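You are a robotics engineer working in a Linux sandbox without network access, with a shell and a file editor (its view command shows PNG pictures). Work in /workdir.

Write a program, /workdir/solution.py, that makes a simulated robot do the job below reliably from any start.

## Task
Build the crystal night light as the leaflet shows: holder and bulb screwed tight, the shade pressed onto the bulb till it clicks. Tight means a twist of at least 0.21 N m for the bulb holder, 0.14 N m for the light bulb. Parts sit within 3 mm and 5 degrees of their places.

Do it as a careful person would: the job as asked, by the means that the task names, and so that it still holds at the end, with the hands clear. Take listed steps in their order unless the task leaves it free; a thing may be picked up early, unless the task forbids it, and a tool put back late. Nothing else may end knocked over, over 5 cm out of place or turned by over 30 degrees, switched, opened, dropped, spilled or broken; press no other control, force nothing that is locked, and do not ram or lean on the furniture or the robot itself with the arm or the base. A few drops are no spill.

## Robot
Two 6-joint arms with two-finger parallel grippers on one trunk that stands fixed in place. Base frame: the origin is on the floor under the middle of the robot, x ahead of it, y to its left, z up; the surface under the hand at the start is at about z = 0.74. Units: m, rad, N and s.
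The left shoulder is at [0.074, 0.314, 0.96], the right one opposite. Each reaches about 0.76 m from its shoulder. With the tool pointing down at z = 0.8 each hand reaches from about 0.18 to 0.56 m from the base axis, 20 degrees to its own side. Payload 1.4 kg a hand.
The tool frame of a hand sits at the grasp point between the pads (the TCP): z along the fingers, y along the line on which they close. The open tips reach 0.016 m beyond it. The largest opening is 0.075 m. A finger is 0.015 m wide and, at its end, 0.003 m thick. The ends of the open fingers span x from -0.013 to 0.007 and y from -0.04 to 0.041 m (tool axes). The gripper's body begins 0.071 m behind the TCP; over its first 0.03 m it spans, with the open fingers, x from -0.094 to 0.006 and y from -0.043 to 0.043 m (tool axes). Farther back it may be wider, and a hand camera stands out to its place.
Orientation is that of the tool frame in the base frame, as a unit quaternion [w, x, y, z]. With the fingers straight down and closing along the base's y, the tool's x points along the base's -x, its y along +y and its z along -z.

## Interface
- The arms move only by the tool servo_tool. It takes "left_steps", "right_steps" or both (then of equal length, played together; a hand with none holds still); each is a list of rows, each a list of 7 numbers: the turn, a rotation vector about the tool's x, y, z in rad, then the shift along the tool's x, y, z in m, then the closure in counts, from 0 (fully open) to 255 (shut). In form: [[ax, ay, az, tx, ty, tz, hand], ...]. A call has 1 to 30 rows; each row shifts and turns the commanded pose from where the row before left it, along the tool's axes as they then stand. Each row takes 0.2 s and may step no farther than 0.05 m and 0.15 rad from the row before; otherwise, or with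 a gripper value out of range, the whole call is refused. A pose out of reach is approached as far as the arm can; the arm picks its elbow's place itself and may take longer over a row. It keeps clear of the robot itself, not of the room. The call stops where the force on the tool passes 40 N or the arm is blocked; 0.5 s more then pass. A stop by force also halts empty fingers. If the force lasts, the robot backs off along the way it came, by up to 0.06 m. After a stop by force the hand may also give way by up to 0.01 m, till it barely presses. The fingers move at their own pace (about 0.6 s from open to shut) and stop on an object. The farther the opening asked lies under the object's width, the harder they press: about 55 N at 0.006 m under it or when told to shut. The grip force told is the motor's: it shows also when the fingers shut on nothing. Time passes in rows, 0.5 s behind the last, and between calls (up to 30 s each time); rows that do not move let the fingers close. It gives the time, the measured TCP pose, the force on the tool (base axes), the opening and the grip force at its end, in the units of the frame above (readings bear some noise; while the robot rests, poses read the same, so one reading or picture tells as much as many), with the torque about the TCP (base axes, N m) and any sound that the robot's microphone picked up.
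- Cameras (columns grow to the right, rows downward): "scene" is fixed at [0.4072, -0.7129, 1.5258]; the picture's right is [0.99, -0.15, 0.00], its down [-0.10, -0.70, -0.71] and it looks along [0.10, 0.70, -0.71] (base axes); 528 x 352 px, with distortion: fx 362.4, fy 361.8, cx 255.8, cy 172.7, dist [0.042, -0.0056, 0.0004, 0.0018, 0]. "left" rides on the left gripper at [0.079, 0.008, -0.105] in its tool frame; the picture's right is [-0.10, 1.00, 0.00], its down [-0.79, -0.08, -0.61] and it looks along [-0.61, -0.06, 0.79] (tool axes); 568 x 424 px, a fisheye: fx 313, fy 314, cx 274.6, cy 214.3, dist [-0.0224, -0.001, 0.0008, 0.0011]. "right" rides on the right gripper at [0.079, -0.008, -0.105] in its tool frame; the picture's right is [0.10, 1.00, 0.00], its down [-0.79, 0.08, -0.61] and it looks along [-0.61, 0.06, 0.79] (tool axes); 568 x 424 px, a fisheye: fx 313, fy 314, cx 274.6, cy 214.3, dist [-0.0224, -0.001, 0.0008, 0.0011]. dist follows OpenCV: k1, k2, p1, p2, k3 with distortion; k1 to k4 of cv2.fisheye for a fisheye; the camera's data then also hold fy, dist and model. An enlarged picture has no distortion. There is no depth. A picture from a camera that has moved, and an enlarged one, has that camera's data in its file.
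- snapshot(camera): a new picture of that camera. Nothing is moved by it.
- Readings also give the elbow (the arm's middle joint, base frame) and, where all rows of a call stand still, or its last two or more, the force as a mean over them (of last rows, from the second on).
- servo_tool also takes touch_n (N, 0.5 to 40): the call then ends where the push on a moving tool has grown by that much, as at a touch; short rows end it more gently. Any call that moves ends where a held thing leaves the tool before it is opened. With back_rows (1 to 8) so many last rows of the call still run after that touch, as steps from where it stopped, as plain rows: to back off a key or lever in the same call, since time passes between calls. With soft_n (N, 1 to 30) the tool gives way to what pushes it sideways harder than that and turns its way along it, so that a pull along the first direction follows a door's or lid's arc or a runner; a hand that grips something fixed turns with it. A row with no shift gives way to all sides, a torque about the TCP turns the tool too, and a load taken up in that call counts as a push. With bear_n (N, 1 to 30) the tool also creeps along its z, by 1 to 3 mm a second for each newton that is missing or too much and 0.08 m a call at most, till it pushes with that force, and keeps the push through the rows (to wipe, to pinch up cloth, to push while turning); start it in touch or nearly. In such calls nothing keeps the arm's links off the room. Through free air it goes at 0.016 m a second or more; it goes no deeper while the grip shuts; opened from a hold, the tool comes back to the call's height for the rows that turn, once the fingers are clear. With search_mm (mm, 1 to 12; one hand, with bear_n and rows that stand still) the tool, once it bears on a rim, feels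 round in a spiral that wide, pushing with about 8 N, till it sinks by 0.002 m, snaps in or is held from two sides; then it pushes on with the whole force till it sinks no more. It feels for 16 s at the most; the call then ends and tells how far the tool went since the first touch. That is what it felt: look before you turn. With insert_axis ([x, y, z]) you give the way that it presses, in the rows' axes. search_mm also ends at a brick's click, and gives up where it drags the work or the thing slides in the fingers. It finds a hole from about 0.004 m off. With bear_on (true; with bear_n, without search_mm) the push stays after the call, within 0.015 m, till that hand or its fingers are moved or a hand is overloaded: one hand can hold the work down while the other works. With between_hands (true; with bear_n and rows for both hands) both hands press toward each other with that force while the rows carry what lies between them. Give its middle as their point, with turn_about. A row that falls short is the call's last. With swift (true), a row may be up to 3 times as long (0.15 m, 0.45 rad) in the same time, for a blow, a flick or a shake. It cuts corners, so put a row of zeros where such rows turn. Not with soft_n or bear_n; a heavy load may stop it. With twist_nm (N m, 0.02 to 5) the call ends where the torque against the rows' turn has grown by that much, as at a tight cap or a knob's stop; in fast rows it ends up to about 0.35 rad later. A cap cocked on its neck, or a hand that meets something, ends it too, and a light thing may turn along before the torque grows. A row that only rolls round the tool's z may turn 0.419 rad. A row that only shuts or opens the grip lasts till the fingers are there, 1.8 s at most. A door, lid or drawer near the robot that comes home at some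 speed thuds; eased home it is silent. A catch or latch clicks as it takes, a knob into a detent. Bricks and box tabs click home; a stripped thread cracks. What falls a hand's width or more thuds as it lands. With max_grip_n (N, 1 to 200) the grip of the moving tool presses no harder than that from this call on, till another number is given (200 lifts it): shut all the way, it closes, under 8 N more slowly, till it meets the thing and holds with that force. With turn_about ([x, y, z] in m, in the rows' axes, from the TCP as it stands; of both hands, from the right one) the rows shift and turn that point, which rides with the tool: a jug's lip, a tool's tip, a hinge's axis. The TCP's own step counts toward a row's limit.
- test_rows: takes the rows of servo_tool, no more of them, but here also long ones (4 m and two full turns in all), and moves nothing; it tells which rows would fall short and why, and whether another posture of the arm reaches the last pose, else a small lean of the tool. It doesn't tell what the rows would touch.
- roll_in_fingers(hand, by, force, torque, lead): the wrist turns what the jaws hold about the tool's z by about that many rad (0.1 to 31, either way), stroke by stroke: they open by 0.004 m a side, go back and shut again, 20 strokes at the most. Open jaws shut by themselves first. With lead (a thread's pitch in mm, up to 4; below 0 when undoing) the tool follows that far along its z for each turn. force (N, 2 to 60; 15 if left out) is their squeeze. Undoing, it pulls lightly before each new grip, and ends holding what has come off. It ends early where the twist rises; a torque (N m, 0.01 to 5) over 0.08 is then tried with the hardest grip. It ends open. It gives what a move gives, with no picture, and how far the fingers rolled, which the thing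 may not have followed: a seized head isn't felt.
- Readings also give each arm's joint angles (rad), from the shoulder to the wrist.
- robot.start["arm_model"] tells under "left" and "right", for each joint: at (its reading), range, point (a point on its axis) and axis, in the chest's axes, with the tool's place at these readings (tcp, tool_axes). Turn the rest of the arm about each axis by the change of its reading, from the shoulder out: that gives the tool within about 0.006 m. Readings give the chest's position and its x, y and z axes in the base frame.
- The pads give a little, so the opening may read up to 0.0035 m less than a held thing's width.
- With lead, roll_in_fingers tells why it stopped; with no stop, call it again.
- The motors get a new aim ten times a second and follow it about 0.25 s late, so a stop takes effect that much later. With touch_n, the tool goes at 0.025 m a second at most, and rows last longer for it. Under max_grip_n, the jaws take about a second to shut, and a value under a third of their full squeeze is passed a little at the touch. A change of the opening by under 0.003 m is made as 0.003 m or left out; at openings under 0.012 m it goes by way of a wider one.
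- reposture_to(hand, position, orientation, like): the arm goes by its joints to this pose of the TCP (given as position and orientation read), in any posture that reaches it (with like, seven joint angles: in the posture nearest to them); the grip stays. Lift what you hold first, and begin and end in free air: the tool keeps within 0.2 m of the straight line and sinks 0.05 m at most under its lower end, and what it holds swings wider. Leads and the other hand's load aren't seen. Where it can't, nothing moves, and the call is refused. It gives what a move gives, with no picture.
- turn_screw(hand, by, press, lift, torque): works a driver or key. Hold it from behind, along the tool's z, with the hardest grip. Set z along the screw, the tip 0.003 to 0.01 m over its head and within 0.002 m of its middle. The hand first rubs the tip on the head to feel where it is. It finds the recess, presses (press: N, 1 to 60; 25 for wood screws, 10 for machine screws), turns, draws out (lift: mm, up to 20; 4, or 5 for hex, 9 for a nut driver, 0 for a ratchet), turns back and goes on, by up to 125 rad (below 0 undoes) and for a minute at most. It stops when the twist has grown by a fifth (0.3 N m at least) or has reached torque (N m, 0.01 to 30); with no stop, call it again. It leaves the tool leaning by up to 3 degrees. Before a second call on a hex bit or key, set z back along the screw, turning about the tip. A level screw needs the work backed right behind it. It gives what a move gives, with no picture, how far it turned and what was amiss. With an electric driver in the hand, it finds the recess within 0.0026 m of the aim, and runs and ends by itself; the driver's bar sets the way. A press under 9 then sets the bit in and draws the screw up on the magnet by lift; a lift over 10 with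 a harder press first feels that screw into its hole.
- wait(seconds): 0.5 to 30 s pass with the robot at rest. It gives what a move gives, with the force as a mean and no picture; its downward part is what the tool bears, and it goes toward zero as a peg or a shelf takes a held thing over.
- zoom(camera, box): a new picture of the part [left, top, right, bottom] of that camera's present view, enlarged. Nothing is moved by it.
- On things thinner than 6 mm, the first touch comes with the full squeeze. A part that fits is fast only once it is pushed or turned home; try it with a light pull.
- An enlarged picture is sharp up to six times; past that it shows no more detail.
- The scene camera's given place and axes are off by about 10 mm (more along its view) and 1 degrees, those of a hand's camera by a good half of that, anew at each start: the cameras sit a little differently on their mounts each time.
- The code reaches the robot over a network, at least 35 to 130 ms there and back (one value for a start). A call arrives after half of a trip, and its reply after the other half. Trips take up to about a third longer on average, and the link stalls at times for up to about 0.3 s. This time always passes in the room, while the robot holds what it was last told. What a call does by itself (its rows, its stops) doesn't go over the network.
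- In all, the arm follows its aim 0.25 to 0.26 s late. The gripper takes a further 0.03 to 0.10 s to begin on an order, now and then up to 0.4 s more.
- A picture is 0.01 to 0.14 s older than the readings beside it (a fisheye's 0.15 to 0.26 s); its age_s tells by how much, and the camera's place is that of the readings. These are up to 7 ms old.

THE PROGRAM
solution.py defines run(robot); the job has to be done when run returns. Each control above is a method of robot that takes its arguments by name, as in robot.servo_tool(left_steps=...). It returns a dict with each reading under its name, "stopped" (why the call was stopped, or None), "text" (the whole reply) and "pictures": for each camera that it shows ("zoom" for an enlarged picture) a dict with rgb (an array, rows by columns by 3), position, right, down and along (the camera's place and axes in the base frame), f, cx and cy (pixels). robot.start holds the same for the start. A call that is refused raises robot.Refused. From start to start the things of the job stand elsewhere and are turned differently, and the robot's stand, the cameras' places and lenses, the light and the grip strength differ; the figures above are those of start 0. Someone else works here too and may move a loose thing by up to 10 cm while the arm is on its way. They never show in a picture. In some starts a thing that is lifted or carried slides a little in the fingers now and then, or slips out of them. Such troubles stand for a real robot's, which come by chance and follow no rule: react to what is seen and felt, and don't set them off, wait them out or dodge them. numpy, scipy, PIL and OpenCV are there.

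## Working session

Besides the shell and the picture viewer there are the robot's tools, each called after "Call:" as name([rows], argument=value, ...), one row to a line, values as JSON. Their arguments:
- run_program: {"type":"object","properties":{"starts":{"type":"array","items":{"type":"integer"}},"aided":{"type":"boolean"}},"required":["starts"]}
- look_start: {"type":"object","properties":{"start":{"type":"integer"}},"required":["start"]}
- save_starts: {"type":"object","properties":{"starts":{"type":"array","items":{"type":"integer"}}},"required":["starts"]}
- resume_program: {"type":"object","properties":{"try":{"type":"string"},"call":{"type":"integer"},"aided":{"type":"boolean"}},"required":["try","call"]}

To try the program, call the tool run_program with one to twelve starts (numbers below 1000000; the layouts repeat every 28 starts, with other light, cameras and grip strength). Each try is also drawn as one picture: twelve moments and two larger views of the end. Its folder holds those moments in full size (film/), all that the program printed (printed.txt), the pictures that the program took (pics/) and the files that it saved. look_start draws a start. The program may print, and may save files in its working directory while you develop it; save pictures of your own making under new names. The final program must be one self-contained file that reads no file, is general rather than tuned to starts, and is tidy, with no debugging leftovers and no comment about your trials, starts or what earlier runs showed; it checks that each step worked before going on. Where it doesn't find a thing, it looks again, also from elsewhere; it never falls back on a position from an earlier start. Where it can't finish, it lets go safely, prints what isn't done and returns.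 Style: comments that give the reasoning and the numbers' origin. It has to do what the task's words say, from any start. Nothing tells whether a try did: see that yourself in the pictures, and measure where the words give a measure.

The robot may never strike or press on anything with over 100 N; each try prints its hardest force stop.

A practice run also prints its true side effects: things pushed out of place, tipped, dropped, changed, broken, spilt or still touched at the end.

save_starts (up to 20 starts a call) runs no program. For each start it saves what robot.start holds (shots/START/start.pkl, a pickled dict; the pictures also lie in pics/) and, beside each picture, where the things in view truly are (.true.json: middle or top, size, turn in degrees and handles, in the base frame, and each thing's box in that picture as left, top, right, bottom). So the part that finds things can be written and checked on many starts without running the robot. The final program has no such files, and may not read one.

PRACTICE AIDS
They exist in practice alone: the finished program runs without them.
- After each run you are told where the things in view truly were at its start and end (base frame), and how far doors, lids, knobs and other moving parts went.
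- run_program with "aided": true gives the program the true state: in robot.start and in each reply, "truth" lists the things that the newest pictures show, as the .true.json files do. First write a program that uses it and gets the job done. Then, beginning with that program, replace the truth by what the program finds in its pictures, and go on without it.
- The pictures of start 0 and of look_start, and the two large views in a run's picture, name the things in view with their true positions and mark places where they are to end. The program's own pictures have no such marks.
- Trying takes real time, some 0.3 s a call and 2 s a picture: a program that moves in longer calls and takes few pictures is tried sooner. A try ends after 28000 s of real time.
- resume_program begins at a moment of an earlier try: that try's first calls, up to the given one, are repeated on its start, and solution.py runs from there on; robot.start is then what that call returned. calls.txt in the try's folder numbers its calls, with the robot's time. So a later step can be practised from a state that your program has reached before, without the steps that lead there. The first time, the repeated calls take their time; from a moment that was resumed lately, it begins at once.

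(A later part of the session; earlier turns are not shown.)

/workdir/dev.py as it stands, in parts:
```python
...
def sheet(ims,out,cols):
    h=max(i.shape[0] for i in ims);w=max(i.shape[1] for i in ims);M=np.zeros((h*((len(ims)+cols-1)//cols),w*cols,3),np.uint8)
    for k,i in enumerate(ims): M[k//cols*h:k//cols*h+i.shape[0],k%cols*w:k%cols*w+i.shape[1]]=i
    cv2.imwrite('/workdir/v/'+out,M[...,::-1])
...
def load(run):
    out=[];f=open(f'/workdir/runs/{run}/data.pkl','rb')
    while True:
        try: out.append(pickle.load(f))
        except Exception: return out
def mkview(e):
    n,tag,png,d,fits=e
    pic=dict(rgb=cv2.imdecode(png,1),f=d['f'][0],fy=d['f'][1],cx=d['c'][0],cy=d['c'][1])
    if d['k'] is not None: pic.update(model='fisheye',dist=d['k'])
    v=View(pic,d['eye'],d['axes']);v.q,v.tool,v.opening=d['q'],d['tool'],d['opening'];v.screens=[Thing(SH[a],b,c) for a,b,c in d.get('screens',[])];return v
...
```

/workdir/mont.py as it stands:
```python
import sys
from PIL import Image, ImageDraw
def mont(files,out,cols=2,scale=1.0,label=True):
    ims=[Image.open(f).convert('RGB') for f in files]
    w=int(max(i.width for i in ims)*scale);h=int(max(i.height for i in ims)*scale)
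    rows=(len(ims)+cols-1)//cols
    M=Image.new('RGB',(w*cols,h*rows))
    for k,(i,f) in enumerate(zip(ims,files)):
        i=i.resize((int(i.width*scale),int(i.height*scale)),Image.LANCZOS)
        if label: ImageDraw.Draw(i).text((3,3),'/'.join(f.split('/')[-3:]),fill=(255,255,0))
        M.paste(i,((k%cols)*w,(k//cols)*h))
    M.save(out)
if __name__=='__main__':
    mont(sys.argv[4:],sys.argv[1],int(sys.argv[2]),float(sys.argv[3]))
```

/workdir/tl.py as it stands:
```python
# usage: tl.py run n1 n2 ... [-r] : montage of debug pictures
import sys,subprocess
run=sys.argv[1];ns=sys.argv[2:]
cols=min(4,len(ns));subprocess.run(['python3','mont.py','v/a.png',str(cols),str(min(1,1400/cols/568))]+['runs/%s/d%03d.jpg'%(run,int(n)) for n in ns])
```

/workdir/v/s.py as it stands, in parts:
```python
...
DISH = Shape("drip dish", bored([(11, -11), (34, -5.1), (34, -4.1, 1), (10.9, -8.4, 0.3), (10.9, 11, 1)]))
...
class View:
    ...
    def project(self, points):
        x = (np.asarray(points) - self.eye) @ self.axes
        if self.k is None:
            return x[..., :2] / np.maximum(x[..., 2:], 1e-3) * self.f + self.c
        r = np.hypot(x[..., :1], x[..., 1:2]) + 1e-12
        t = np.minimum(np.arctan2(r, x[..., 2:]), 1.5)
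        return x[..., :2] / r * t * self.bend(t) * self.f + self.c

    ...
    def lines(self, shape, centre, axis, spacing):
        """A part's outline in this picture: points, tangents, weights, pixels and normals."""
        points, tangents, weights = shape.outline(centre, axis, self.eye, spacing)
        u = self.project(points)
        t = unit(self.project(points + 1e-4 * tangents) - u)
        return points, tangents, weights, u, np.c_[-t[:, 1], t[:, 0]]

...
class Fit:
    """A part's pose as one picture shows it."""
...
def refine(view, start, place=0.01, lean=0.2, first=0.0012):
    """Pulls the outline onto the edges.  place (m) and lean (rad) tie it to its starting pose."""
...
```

View /workdir/v/a.png

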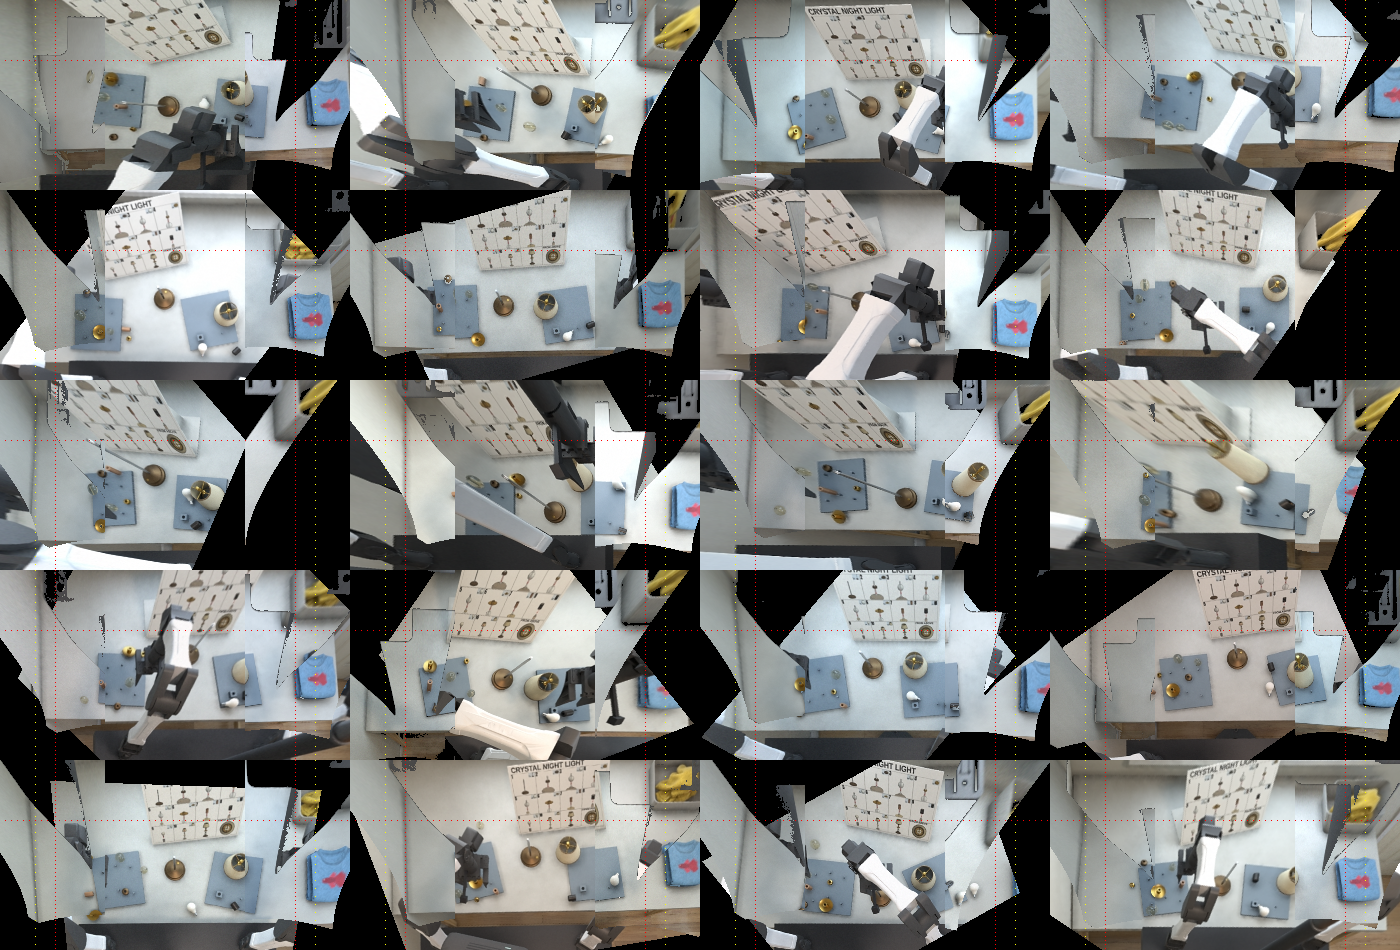

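```bash
cd /workdir && awk '/STEP 2/{p=1} p' runs/039_start85/log.txt | grep -v "measure\|SET ASIDE drip\|no place" | cut -c1-150 | head -120
```

```text
63 ##### STEP 2 call 63 cpu 17
63 === drag left [539.7 -42.4 740. ] [ 380. -100.  740.] 0.1 64 29.38 1.379
69 #45 rod 0.98/1.00 shaft [  8.1 -10.1 107.2]
72   rod gripped 0.0097
74   dragged [11.2  9.5 -0.9] [-9.  -7.6  0. ]
74    TRUTH t foot [521 -49 838] t0 y145;
76   dragged [ 1.7  2.4 -0.4] [-10.3  -9.5   0. ]
76    TRUTH t foot [478 -66 838] t0 y146;
78   dragged [-1.4 -3.1 -1.2] [-9.2 -7.   0. ]
78    TRUTH t foot [442 -82 838] t0 y147;
80   dragged [ 2.   0.2 -0.2] [-10.8  -7.2   0. ]
80    TRUTH t foot [413 -88 838] t1 y147;
82   dragged [ 0.2  2.4 -1.1] [-10.9  -9.1   0. ]
82    TRUTH t foot [379 -96 838] t0 y148;
84   dragged [-0.1  1.2 -1.3] [-10.9 -10.    0. ]
84    TRUTH t foot [379 -97 839] t1 y148;
90    TRUTH t foot [379 -96 838] t0 y148;
98 #48 collar 0.90/1.00 inspect [-3.   0.7  4.8] 0.4963 5.899
98   margin 0.1786 [0.9, 0.72] 0.4963
98 === grasp bronze collar left  1.561 (40, np.int64(3)) 40
98    TRUTH collar [324 243 754] t0 y-90;
114 at grasp 0.6474 7 [ 0.7 -0.2  0.5]
115 gripped 0.0325 12.2
117 #52 collar 0.93/0.89 hold [ 0.4  0.2 -0.1] 0.7637 [ 1.9  0.2 11.7] 39.94 0.7595
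117 way 0.4845 0 0.002
122 #53 collar 0.90/0.89 hold [-0.1 -0.   0.2] 0.02222 [ 1.8  0.1 12. ] 39.92 0.7605
122 #54 rod 0.87/1.00 rod [ 2.7 -0.8 -0.9] [-0.4  0.5]
125 #55 collar 0.88/0.89 hold [-0.  0.  0.] 0.008763 [ 1.8  0.1 12. ] 39.92 0.7684
125 #56 rod 0.87/1.00 rod [-1.  -0.1  0.3] [-0.   0.3]
135   step 0.005 0.5901 8 [-0.4 -0.2 -1. ]
136   step -0.004 0.5092 1 [ 0.1 -0.2  0.8]
138   down [-0.  -0.9  2.5]
138    TRUTH t foot [379 -96 838] t0 y148; collar [379 -96 929] t1 y-68;
138 #57 collar 0.83/0.89 hold [-0.  0. -0.] 0.8473 [ 1.8  0.1 11.9] 39.09 0.6175
144   pivot 16 [-1.5  1.5 -4.8] 0.0327
147   seat [-3.6  1.8  2.1] 0.0327
149    TRUTH t foot [380 -97 838] t0 y148; collar [380 -97 770] t0 y-66;
149 #58 collar 0.82/0.92 on lamp [-2.9  2.2  3.1]
149 ##### STEP 3 call 126 cpu 20
153 #59 l ball 0.22/1.00 new [490.4 136.7 741.6] 2.697 -27.34 0.4237 0.6393
156 #61 l ball 0.59/1.00 inspect [-3.   0.9  1.8] 3.603 2.529
156   margin 0.168 [np.float64(0.36), np.float64(0.19), np.float64(0.17), np.float64(0.16)] 35
156 === grasp large crystal ball left  3.295 (20, np.int64(1)) 53.96
156    TRUTH l ball [372  -7 763] t35 y33;
169 at grasp 0.721 4 [-0.7 -0.3 -0.3]
171 gripped 0.0449 14.6
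173 #65 l ball 0.82/1.00 hold [-0.5  0.  -0.3] 1.595 [-2.3  0.   7.5] 18.37 -1.157
173 way inf 50.86 0
173 TROUBLE the large crystal ball sits badly in the fingers
173 SET ASIDE large crystal ball
176 #66 l ball 0.87/1.00 hold [-0.1  0.   0.1] 0.07176 [-2.4  0.1  7.6] 18.35 -1.089
185 #67 l ball 0.23/1.00 new [489.8 136.9 741. ] 3.446 -28 0.5065 0.6393
188 #69 l ball 0.67/1.00 inspect [ 2.5 -1.8 -0.7] 1.195 0.9338
188   margin 0.3801 [np.float64(0.55), np.float64(0.17), np.float64(0.15), np.float64(0.14)] 1.2
188 === grasp large crystal ball left  0.1395 (40, np.int64(0)) 40
188    TRUTH l ball [361  79 761] t0 y51;
195 at grasp 0.402 1 [-0.4  0.2  0. ]
196 gripped 0.0447 14.2
198 #73 l ball 0.86/1.00 hold [ 0.4  0.1 -0.3] 0.5711 [-5.7  0.1  4.8] 38.55 -0.193
198 way 0.1402 0 0.002
202 #74 l ball 0.82/1.00 hold [-0.  -0.   0.1] 1.015 [-5.7  0.1  4.9] 39.54 0.03615
202 #75 rod 0.86/1.00 rod [ 4.4 -4.  -0.6] [-0.5  0.9]
205 #76 l ball 0.83/1.00 hold [-0.  -0.   0.1] 0.1927 [-5.7  0.1  4.9] 39.48 0.2192
205 #77 rod 0.86/1.00 rod [-0.3  0.3  0.1] [-0.2  0.5]
206   step 0.005 0.8285 1 [-0.2  0.2 -1.7]
208   step -0.004 0.6497 1 [-0.2  0.5  0.5]
209   down [-0.8  1.1 -3.4]
209    TRUTH t foot [380 -97 838] t0 y148; l ball [379 -96 937] t2 y29;
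209 #78 l ball 0.85/1.00 hold [-0.1 -0.   0.1] 1.75 [-5.8  0.1  5.1] 37.73 0.2448
216   pivot 18 [ -2.1   3.3 -10.9] 0.0445
218   seat [-1.   0.7  0.5] 0.0444
221    TRUTH t foot [381 -99 838] t0 y148; l ball [382 -99 797] t0 y24;
221 #79 l ball 0.68/1.00 on lamp [-2.5  0.5  3. ]
221 ##### STEP 4 call 188 cpu 25
231 #81 s bead 0.92/1.00 inspect [-4.2 -0.7  0.6] 0.4678 6.639
231   margin 0.4745 [0.92, 0.92] 0.4678
231 === grasp brass bead left  1.167 (40, np.int64(3)) 40
231    TRUTH s bead [400 336 754] t0 y-117;
239 at grasp 0.9151 1 [ 1.  -0.4  0.5]
240 gripped 0.0231 14.4
242 #85 s bead 0.87/0.88 hold [-0.4  0.2  0.6] 0.5403 [ 1.6  0.2 12.6] 39.35 -0.5283
242 way 0.1263 0 0.002
247 #86 s bead 0.89/0.87 hold [-0.   0.   0.1] 0.1586 [ 1.5  0.2 12.7] 39.49 -0.4634
247 #87 rod 0.86/1.00 rod [ 3.8 -3.  -0.3] [-0.4  0.9]
252 #88 s bead 0.87/0.87 hold [-0. -0.  0.] 0.08237 [ 1.5  0.2 12.7] 39.42 -0.4262
252 #89 rod 0.87/1.00 rod [ 0.2  0.2 -0.1] [-0.2  0.5]
255   step 0.005 0.6311 2 [-0.2  0.5 -0.7]
256   step -0.004 0.6091 1 [ 0.1 -0.   0.6]
257   down [-0.   0.6  0.8]
257    TRUTH t foot [381 -99 838] t0 y148; s bead [382 -99 927] t1 y134;
257 #90 s bead 0.81/0.87 hold [ 0.1  0.  -0.1] 0.6239 [ 1.5  0.2 12.6] 40.04 -0.4014
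263   pivot 14 [-1.2  2.2 -8.9] 0.0234
265   seat [-1.5  1.8 -0.6] 0.0234
267    TRUTH t foot [381 -99 838] t0 y148; s bead [381 -98 824] t0 y139;
267 #91 s bead 0.84/0.91 on lamp [-3.6  4.8  1.9]
267 ##### STEP 5 call 225 cpu 28
273 #93 l ball 0.77/1.00 inspect [-3.6  0.9  0.3] 0.3459 8.863
273   margin 0.2864 [np.float64(0.56), np.float64(0.27), np.float64(0.23), np.float64(0.22)] 0.8338
273 === grasp small crystal ball left  0.1223 (40, np.int64(0)) 40
273    TRUTH l ball [468 140 764] t0 y-120;
281 at grasp 0.8303 2 [ 0.4  0.9 -0.6]
283 gripped 0.0357 15.2
285 #97 l ball 0.89/1.00 hold [-1.1  0.1 -0.5] 0.1741 [-3.5  0.1  3. ] 39.71 -0.1674
285 way 0.12 0 0.002
289 #98 l ball 0.83/1.00 hold [-0.  -0.   0.1] 0.3346 [-3.6  0.   3.1] 40.01 -0.3044
289 #99 rod 0.86/1.00 rod [ 4.3 -3.8 -1. ] [-0.4  0.7]
292 #100 l ball 0.85/1.00 hold [ 0.1  0.  -0.1] 0.1324 [-3.5  0.1  3. ] 40.12 -0.3907
292 #101 rod 0.87/1.00 rod [-1.3 -0.4  0.5] [-0.2  0.5]
294   step 0.005 0.4357 1 [-0.2  0.3 -0.2]
299   step -0.004 1.163 4 [-0.1  0.1 -2.3]
300   down [ 0.8 -0.3  1.5]
300    TRUTH t foot [381 -99 838] t0 y148; l ball [382 -98 936] t1 y-151;
300 #102 l ball 0.87/1.00 hold [-0. -0.  0.] 0.2241 [-3.5  0.1  3. ] 39.9 -0.3227
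306   pivot 13 [ -1.5   2.1 -10.6] 0.0358
308   seat [-1.4  1.4 -0.4] 0.0357
311    TRUTH t foot [381 -99 838] t0 y148; l ball [382 -99 846] t0 y-154;
311 #103 l ball 0.71/1.00 on lamp [-0.8  1.4  1.6]
311 ##### STEP 6 call 262 cpu 31
318 #105 p dish 0.77/1.00 inspect [-1.4  0.4  0.4] 1.134 0.7362
318   margin 0.009778 [0.77, 0.78] 179.6
```

```bash
cd /workdir && awk '/STEP 6/{p=1} p' runs/039_start85/log.txt | grep -v "SET ASIDE drip\|no place" | cut -c1-150 | head -40; grep -h "dish.*inspect" -A1 runs/039_*/log.txt | cut -c1-100
```

```text
311 ##### STEP 6 call 262 cpu 31
318 #105 p dish 0.77/1.00 inspect [-1.4  0.4  0.4] 1.134 0.7362
318   margin 0.009778 [0.77, 0.78] 179.6
321 #106 p dish 0.81/1.00 inspect [-0.5 -0.4 -0.8] 0.6768 179
321   margin 0.04714 [0.81, 0.75] 0.6768
326 #107 p dish 0.80/1.00 inspect [-0.5 -0.2  0.9] 1.321 1.633
326   margin 0.1126 [0.8, 0.74] 0.6768
326 === grasp drip dish left  0.6205 (40, np.int64(2)) 40
326    TRUTH p dish [485 334 759] t0 y4;
330 #108 p dish 0.72/1.00 measure [-2.9  0.   3.3] 1.147
332 #109 p dish 0.68/1.00 measure [-1.  -0.9 -0.9] 0.2632
333 #110 p dish 0.60/0.95 measure [-0.2  0.8  0.3] 0.1344
334 at grasp 0.5439 1 [ 0.3 -0.2 -0.5]
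336 gripped 0.0211 14.6
338 #111 p dish 0.72/0.89 hold [ 0.4  0.2 -0. ] 0.6496 [ 4.3  0.2 12.1] 40.01 -0.6178
338 way 0.1147 0 0.002
342 #112 p dish 0.71/0.89 hold [ 0. -0.  0.] 0.147 [ 4.3  0.1 12.1] 39.96 -0.4791
342 #113 rod 0.83/1.00 rod [ 2.2 -2.4  1. ] [-0.5  0.6]
346 #114 p dish 0.74/0.97 hold [ 2.6 -0.   5.1] 37.46 [ 6.9  0.1 17.2] 77.4 -2.056
346 #115 rod 0.82/1.00 rod [-0.6  0.5 -1.5] [0.  0.1]
  STOP stopped in row 3 (left hand): the arm was blocked; the commanded pose is now the measured one
364 TROUBLE the left arm was stopped: stopped in row 3 (left hand): the arm was blocked; the commanded pose is now the measured one
364 END ['t foot', 'collar', 'l ball', 's bead', 'l ball'] cpu 56
323 #104 p dish 0.80/1.00 inspect [ 2.2 -1.2  0.5] 0.437 1.27
323   margin 0.007665 [0.8, 0.79] 0.437
325 #105 p dish 0.80/1.00 inspect [-0.8  0.4 -0.3] 0.4649 0.4162
325   margin 0.02119 [0.8, 0.79] 0.4649
329 #106 p dish 0.76/1.00 inspect [ 0.1 -0.2  1.1] 1.04 1.108
329   margin 0.08944 [0.76, 0.69] 0.4649
--
318 #105 p dish 0.77/1.00 inspect [-1.4  0.4  0.4] 1.134 0.7362
318   margin 0.009778 [0.77, 0.78] 179.6
321 #106 p dish 0.81/1.00 inspect [-0.5 -0.4 -0.8] 0.6768 179
321   margin 0.04714 [0.81, 0.75] 0.6768
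326 #107 p dish 0.80/1.00 inspect [-0.5 -0.2  0.9] 1.321 1.633
326   margin 0.1126 [0.8, 0.74] 0.6768
--
276 #97 p dish 0.80/1.00 inspect [0.4 0.7 2.5] 1.123 0.6705
276   margin 0.02924 [0.8, 0.77] 1.123
279 #98 p dish 0.86/1.00 inspect [-0.8 -0.8 -0.4] 0.3604 0.9264
279   margin 0.1164 [0.86, 0.77] 0.3604
--
319 #108 p dish 0.80/1.00 inspect [ 0.9 -0.1  2.2] 1.272 1.204
319   margin 0.002437 [0.8, 0.8] 179.5
322 #109 p dish 0.87/1.00 inspect [-2.4 -0.9  0. ] 0.4975 179.1
322   margin 0.06399 [0.87, 0.8] 0.4975
327 #110 p dish 0.87/1.00 inspect [ 0.4  0.1 -0.2] 1.268 1.693
327   margin 0.14 [0.87, 0.79] 1.268
--
307 #106 p dish 0.89/1.00 inspect [1.3 0.5 4.9] 13.48 3.231
307   margin 0.3865 [0.89, 0.51] 13.48
```

```bash
cd /workdir && python3 tl.py 039_start85 110 112 114 115 105 106 107 108
```

```text
(no output)
```

View /workdir/v/a.png

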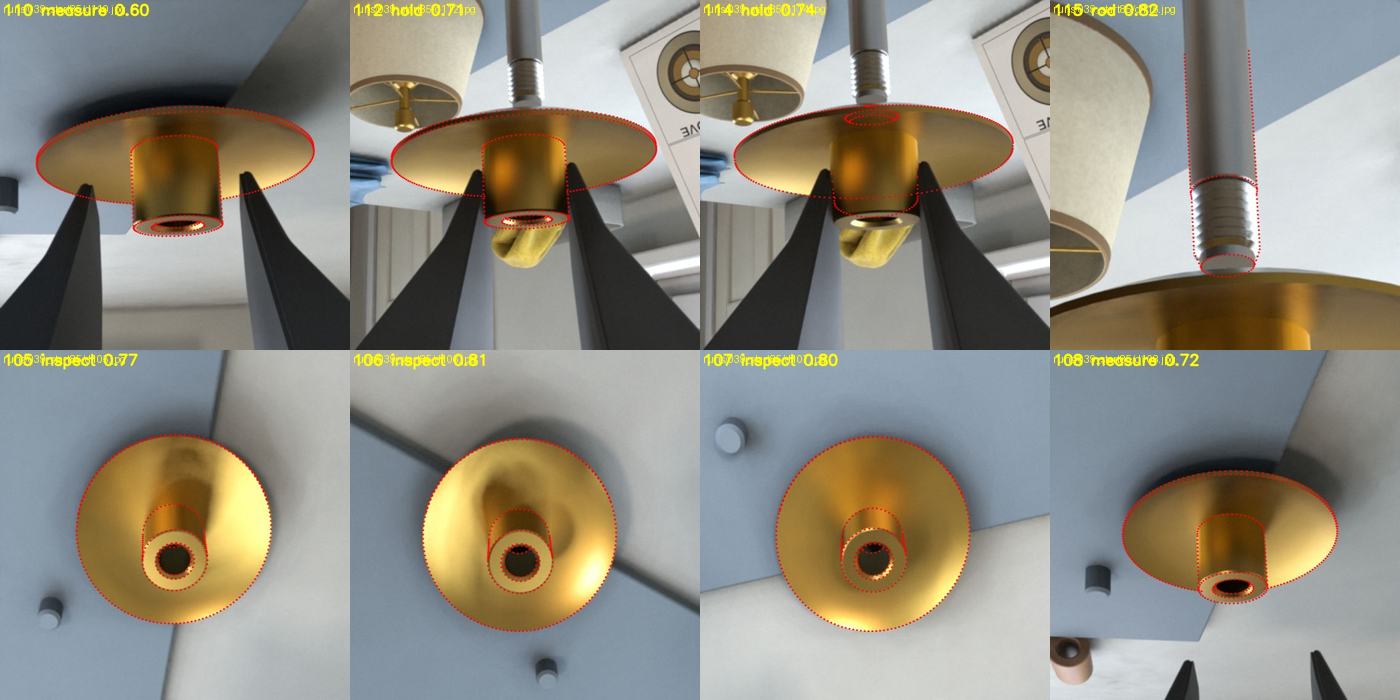

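```bash
cd /workdir && cat > t44.py <<'E'
from dev import *
D={e[0]:e for e in load('039_start85')}
ims=[]
for n in (110,112,114,108):
    e=D[n];v=mkview(e);f=e[4][0] if n!=114 else None
    if n==114:
        p,R=v.tool;p0,R0=mkview(D[112]).tool;c,a=D[112][4][0][1:3];f=('drip dish',p+R@R0.T@(c-p0),R@R0.T@a)
    f=refine(v,Fit(DISH,f[1],f[2]),.002,.05,.0005);print(n,f.score)
    im=np.clip(v.rgb,0,255).astype(np.uint8);c=v.project(f.centre);k=2.6 if n!=108 else 3.2
    big=cv2.warpAffine(im,np.float32([[k,0,700-k*c[0]],[0,k,230-k*c[1]]]),(1400,460),flags=cv2.INTER_CUBIC)
    for u in v.lines(DISH,f.centre,f.axis,.0012)[3]: cv2.circle(big,tuple(int(x*16) for x in (u-c)*k+[700,230]),20,(255,0,0),-1,cv2.LINE_AA,4)
    ims.append(big)
sheet([ims[0],ims[2],ims[3]],'a.png',1)
E
python3 t44.py
```

```text
110 0.6656340737779363
112 0.7524181644026007
114 0.7300441734439127
108 0.7044115074351134
```

View /workdir/v/a.png

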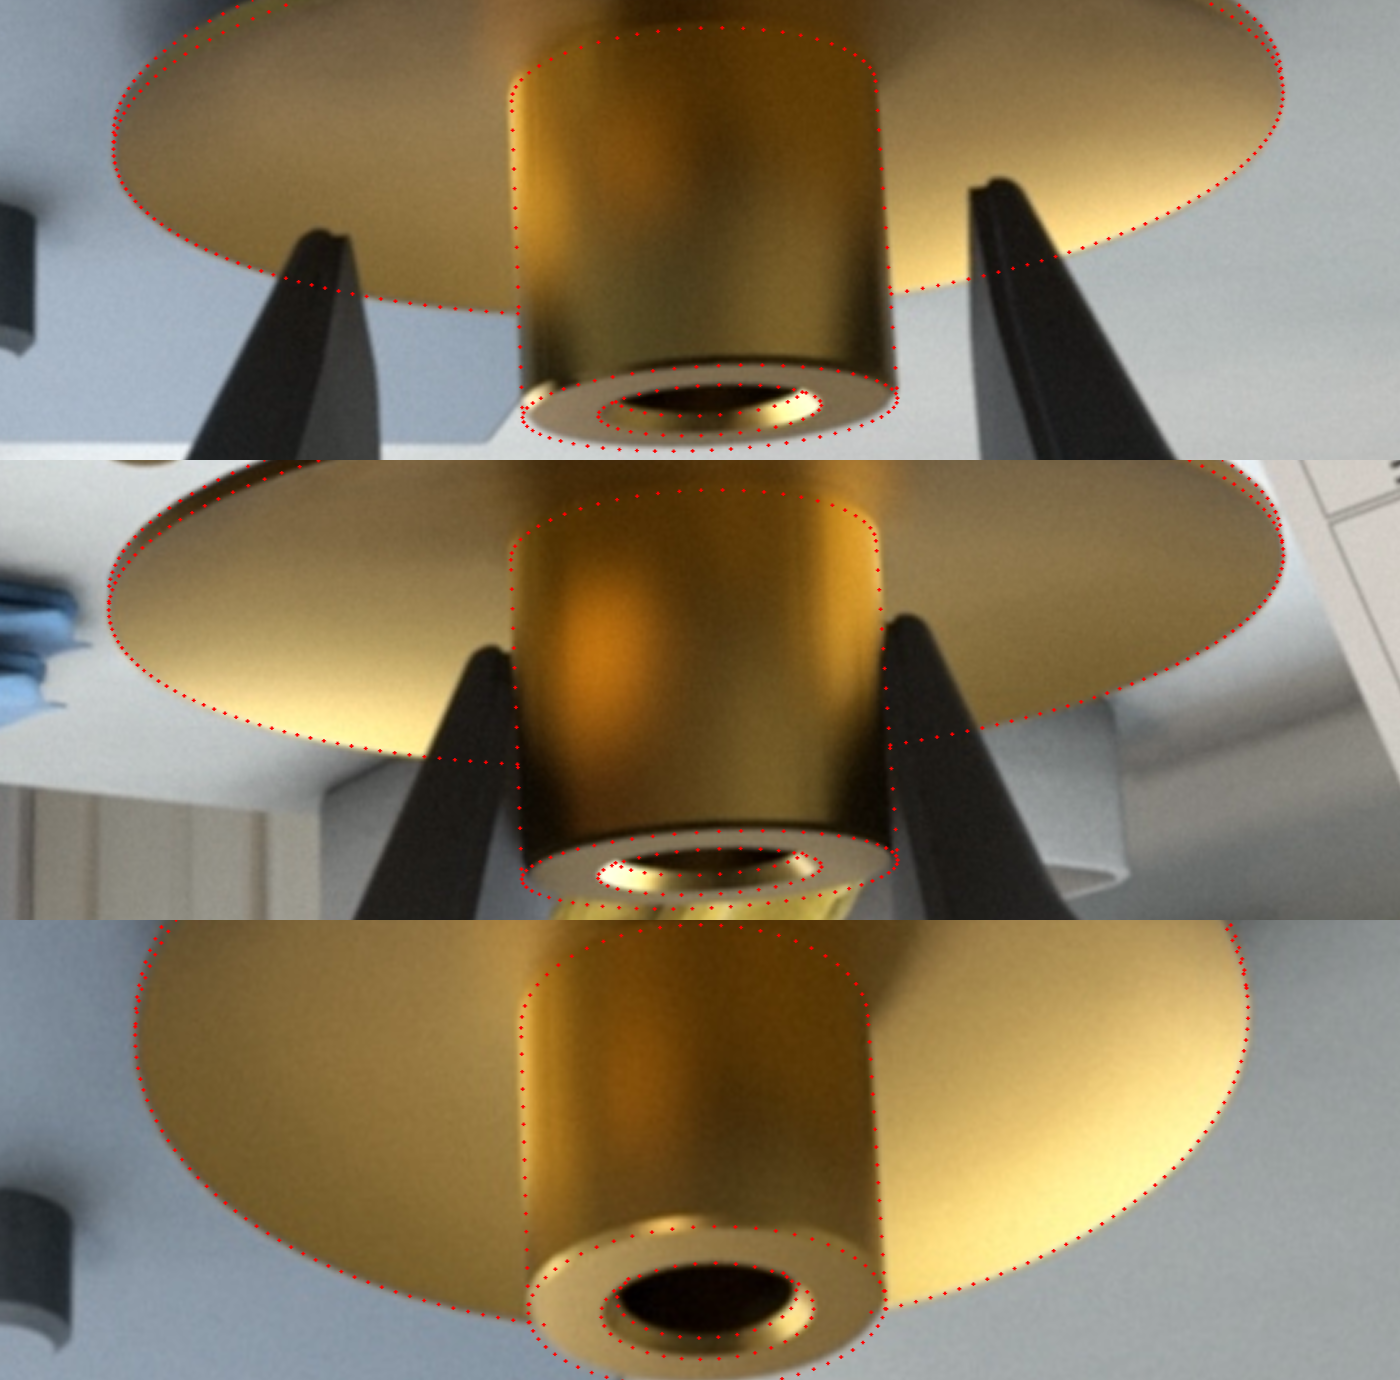

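```bash
cd /workdir && awk '/STEP 9/{p=1} p' runs/039_start84/log.txt | cut -c1-150 | head -24; awk '/STEP 9/{p=1} p' runs/039_start86/log.txt | cut -c1-150 | grep -v measure | head -30;  awk '/STEP 9/{p=1} p' runs/039_start89/log.txt | cut -c1-150 | grep  "on lamp\|TRUTH\|  on \|turned" | head -12; grep -A12 "holder.*on lamp" runs/039_start89/log.txt | cut -c1-150 | head -16
```

```text
641 ##### STEP 9 call 446 cpu 45
652 #156 t bulb 0.80/1.00 inspect [-0.1  1.9  4.8] 73.48 3.71
652   margin 0.7039 [0.8, 0.1] 73.48
652 === grasp light bulb right shift 2.448 (-75, np.int64(0)) 3.69
652    TRUTH t bulb [ 481 -183  756] t73 y-77;
654 #157 t bulb 0.79/1.00 measure [-1.5 -0.3  1.2] 0.4003
656 #158 t bulb 0.65/1.00 measure [ 1.4 -0.4 -2. ] 0.2514
658 #159 t bulb 0.74/1.00 measure [ 0.7  0.4 -1.1] 0.555
665 at grasp 0.8847 6 [0.8 0.3 0.9]
666 gripped 0.0409 12.7
668 #160 t bulb 0.76/0.92 hold [ 1.6 -0.5  1.4] 10.99 [-13.3  -0.5   9.4] -64.34 1.064
671 #161 t bulb 0.83/0.94 hold [ 1.5 -0.   2.3] 11.01 [-11.8  -0.6  11.7] -53.34 1.272
671 TROUBLE the light bulb has turned in the fingers
671 SET ASIDE light bulb
673 #162 t bulb 0.79/0.93 hold [ 1.5 -0.7  2.3] 11.44 [-10.3  -1.3  13.9] -42.43 4.758
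673 TROUBLE the light bulb has turned in the fingers
673 SET ASIDE light bulb
675 #163 t bulb 0.80/0.95 hold [2.3 0.1 1.8] 11.46 [-8.1 -1.2 15.7] -30.95 4.108
675 TROUBLE the light bulb has turned in the fingers
675 SET ASIDE light bulb
676 #164 t bulb 0.81/0.94 hold [ 2.  -0.6  0.5] 8.175 [-6.1 -1.7 16.2] -22.97 6.028
676 TROUBLE the light bulb has turned in the fingers
676 SET ASIDE light bulb
678 #165 t bulb 0.47/1.00 hold [-3.3  1.2  4.3] 4.26 [-9.4 -0.6 20.6] -26.7 3.943
650 ##### STEP 9 call 428 cpu 43
659 #145 pshade 0.41/0.84 new [ 608.4 -108.7  802.2] 103.7 14.03 0.6516 0.6
659 #146 pshade 0.29/1.00 new [137.8 -71.8 838.9] 101.9 44.41 0.4376 0.6301
662 #148 t bulb 0.82/1.00 inspect [ 0.5 -1.4  2.1] 72.64 1.181
662   margin 0.6463 [0.82, 0.18] 72.64
662 === grasp light bulb right  0.5692 (55, np.int64(0)) 18.02
662    TRUTH t bulb [ 327 -317  764] t73 y14;
673 at grasp 0.7071 4 [-0.2  0.7 -0.7]
675 gripped 0.0408 11.6
676 #152 t bulb 0.82/1.00 hold [ 0.4 -0.5 -0.1] 1.375 [10.2 -0.5 11.3] 55.23 1.315
676 set_on 55.23 81.42 11.42
683 #153 t bulb 0.74/1.00 hold [-0.  -0.  -0.1] 0.1622 [10.2 -0.5 11.2] 55.11 1.209
688   step 0.8633
688 #155 t bulb 0.75/1.00 hold [-0. -0.  0.] 0.07499 [10.2 -0.5 11.2] 55.05 1.159
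691   step 0.5126
693   step 0.872
694   on [0.4 0.1 1.5]
694    TRUTH t foot [343   1 838] t0 y-144; t bulb [343   2 989] t0 y175;
694 #157 t bulb 0.71/1.00 hold [ 0.1  0.1 -0.1] 0.621 [10.3 -0.4 11.1] 55.53 0.7599
698   turned True [-0.4 -0.4  0.7]
700    TRUTH t foot [343   1 838] t0 y-144; t bulb [343   1 988] t0 y106;
700 #158 t bulb 0.78/0.90 on lamp [ 0.6 -0.9 13.3]
703 #159 t bulb 0.85/0.92 on lamp [ 0.2 -0.1 14.1]
706 #160 t bulb 0.68/0.89 on lamp [ 1.7 -1.  15.3]
709 #161 t bulb 0.84/0.90 on lamp [ 0.1 -1.2 13.2]
712 #162 t bulb 0.88/0.83 on lamp [ 0.8 -1.4 14.4]
712 TROUBLE the light bulb is not where it was
712 #163 t bulb 0.87/0.89 on lamp [ 0.2 -1.4 13.3]
714 #164 t bulb 0.87/0.89 on lamp [-0.4 -2.  13.2]
716 #165 t bulb 0.69/0.96 on lamp [ 2.1 -0.7 15.2]
659    TRUTH t bulb [ 273 -223  764] t73 y-134;
690   on [0.8 0.8 2.8]
690    TRUTH t foot [330  21 838] t0 y32; t bulb [330  22 989] t0 y162;
694   turned True [ 2.6 -2.4  1.6]
696    TRUTH t foot [329  20 838] t0 y31; t bulb [329  20 988] t0 y91;
696 #175 t bulb 0.82/0.87 on lamp [ 2.3 -0.8 14.1]
699 #176 t bulb 0.88/0.88 on lamp [ 2.3  1.3 12.9]
701 #177 t bulb 0.36/0.85 on lamp [15.4  2.6 10. ]
704 #178 t bulb 0.87/0.90 on lamp [ 3.1  0.9 14. ]
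707 #179 t bulb 0.82/0.89 on lamp [ 4.4  0.7 14.6]
707 #180 t bulb 0.83/0.89 on lamp [ 4.   0.8 14.1]
709 #181 t bulb 0.88/0.89 on lamp [ 2.9  0.5 13.5]
433 #142 holder 0.73/1.00 on lamp [ 1.1 -0.9 11.6]
437 #143 holder 0.82/1.00 on lamp [ 2.5 -0.4 11.2]
439 #144 holder 0.81/1.00 on lamp [ 2.8 -1.1 12.1]
443 #145 holder 0.84/1.00 on lamp [-0.2  0.9 11.8]
446 #146 holder 0.79/1.00 on lamp [ 2.6  0.3 11.8]
446 TROUBLE the bulb holder is not where it was
446 #147 holder 0.78/1.00 on lamp [ 2.2  0.3 11.5]
448 #148 holder 0.82/1.00 on lamp [ 0.2 -1.   9.1]
456 #149 p dish 0.74/0.82 measure [ 2.3  1.6 -1.1] 0.2069
458 #150 p dish 0.76/0.77 measure [ 0.6  0.1 -0.1] 0.2806
464 steady 0.8826 -40.48
466 steadied 0.0653
466    TRUTH t foot [330  23 838] t0 y34; p dish [330  22 874] t0 y81;
466 screw 25 130
471 #151 holder 0.83/1.00 measure [-0.9 -1.2  2.2] 0.8245
473 #152 sleeve 0.83/0.73 measure [-0.7 -0.9  1. ] 0.8792
```

```bash
cd /workdir && python3 tl.py 039_start84 157 159 160 161 162 163 164 165; awk '/#165/{p=1} p' runs/039_start84/log.txt | cut -c1-150 | grep -v "TROUBLE\|SET" | head -20
```

```text
678 #165 t bulb 0.47/1.00 hold [-3.3  1.2  4.3] 4.26 [-9.4 -0.6 20.6] -26.7 3.943
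689 #166 pshade 0.89/1.00 new [ 527.6 -346.9  794.8] 0.6093 3.12 0.6668 0.6
692 #168 t bulb 0.78/1.00 inspect [18.2  3.7  4.4] 73.27 3.774
692   margin 0.6711 [0.78, 0.11] 73.27
692 === grasp light bulb right shift 2.448 (-75, np.int64(0)) 3.953
692    TRUTH t bulb [ 461 -176  756] t73 y-68;
694 #169 t bulb 0.78/1.00 measure [ 0.4 -0.8  2.5] 0.4821
696 #170 t bulb 0.65/1.00 measure [-0.5 -0.2 -4.1] 0.3563
697 #171 t bulb 0.73/1.00 measure [ 2.2  1.1 -0.1] 0.6969
706 at grasp 0.7919 8 [-0.5 -0.1 -0.7]
708 gripped 0.0409 12.6
709 #172 t bulb 0.70/0.95 hold [ 2.9 -0.3  2.1] 11.19 [-13.4  -0.3  10. ] -64.15 0.923
712 #173 t bulb 0.82/0.93 hold [ 1.9 -0.2  1.8] 10.87 [-11.5  -0.5  11.9] -53.28 1.245
714 #174 t bulb 0.80/0.95 hold [ 1.3 -0.   2.3] 10.28 [-10.2  -0.5  14.2] -43 1.505
716 #175 t bulb 0.82/0.94 hold [1.7 0.2 1.5] 8.888 [-8.5 -0.3 15.7] -34.14 0.775
728 #177 t bulb 0.79/1.00 inspect [11.3  4.3  4. ] 73.51 3.18
728   margin 0.6829 [0.79, 0.11] 73.51
728 === grasp light bulb right shift 2.448 (-80, np.int64(0)) 7.538
728    TRUTH t bulb [ 453 -174  756] t73 y-69;
730 #178 t bulb 0.77/1.00 measure [-2.8 -1.4  0.4] 0.7138
```

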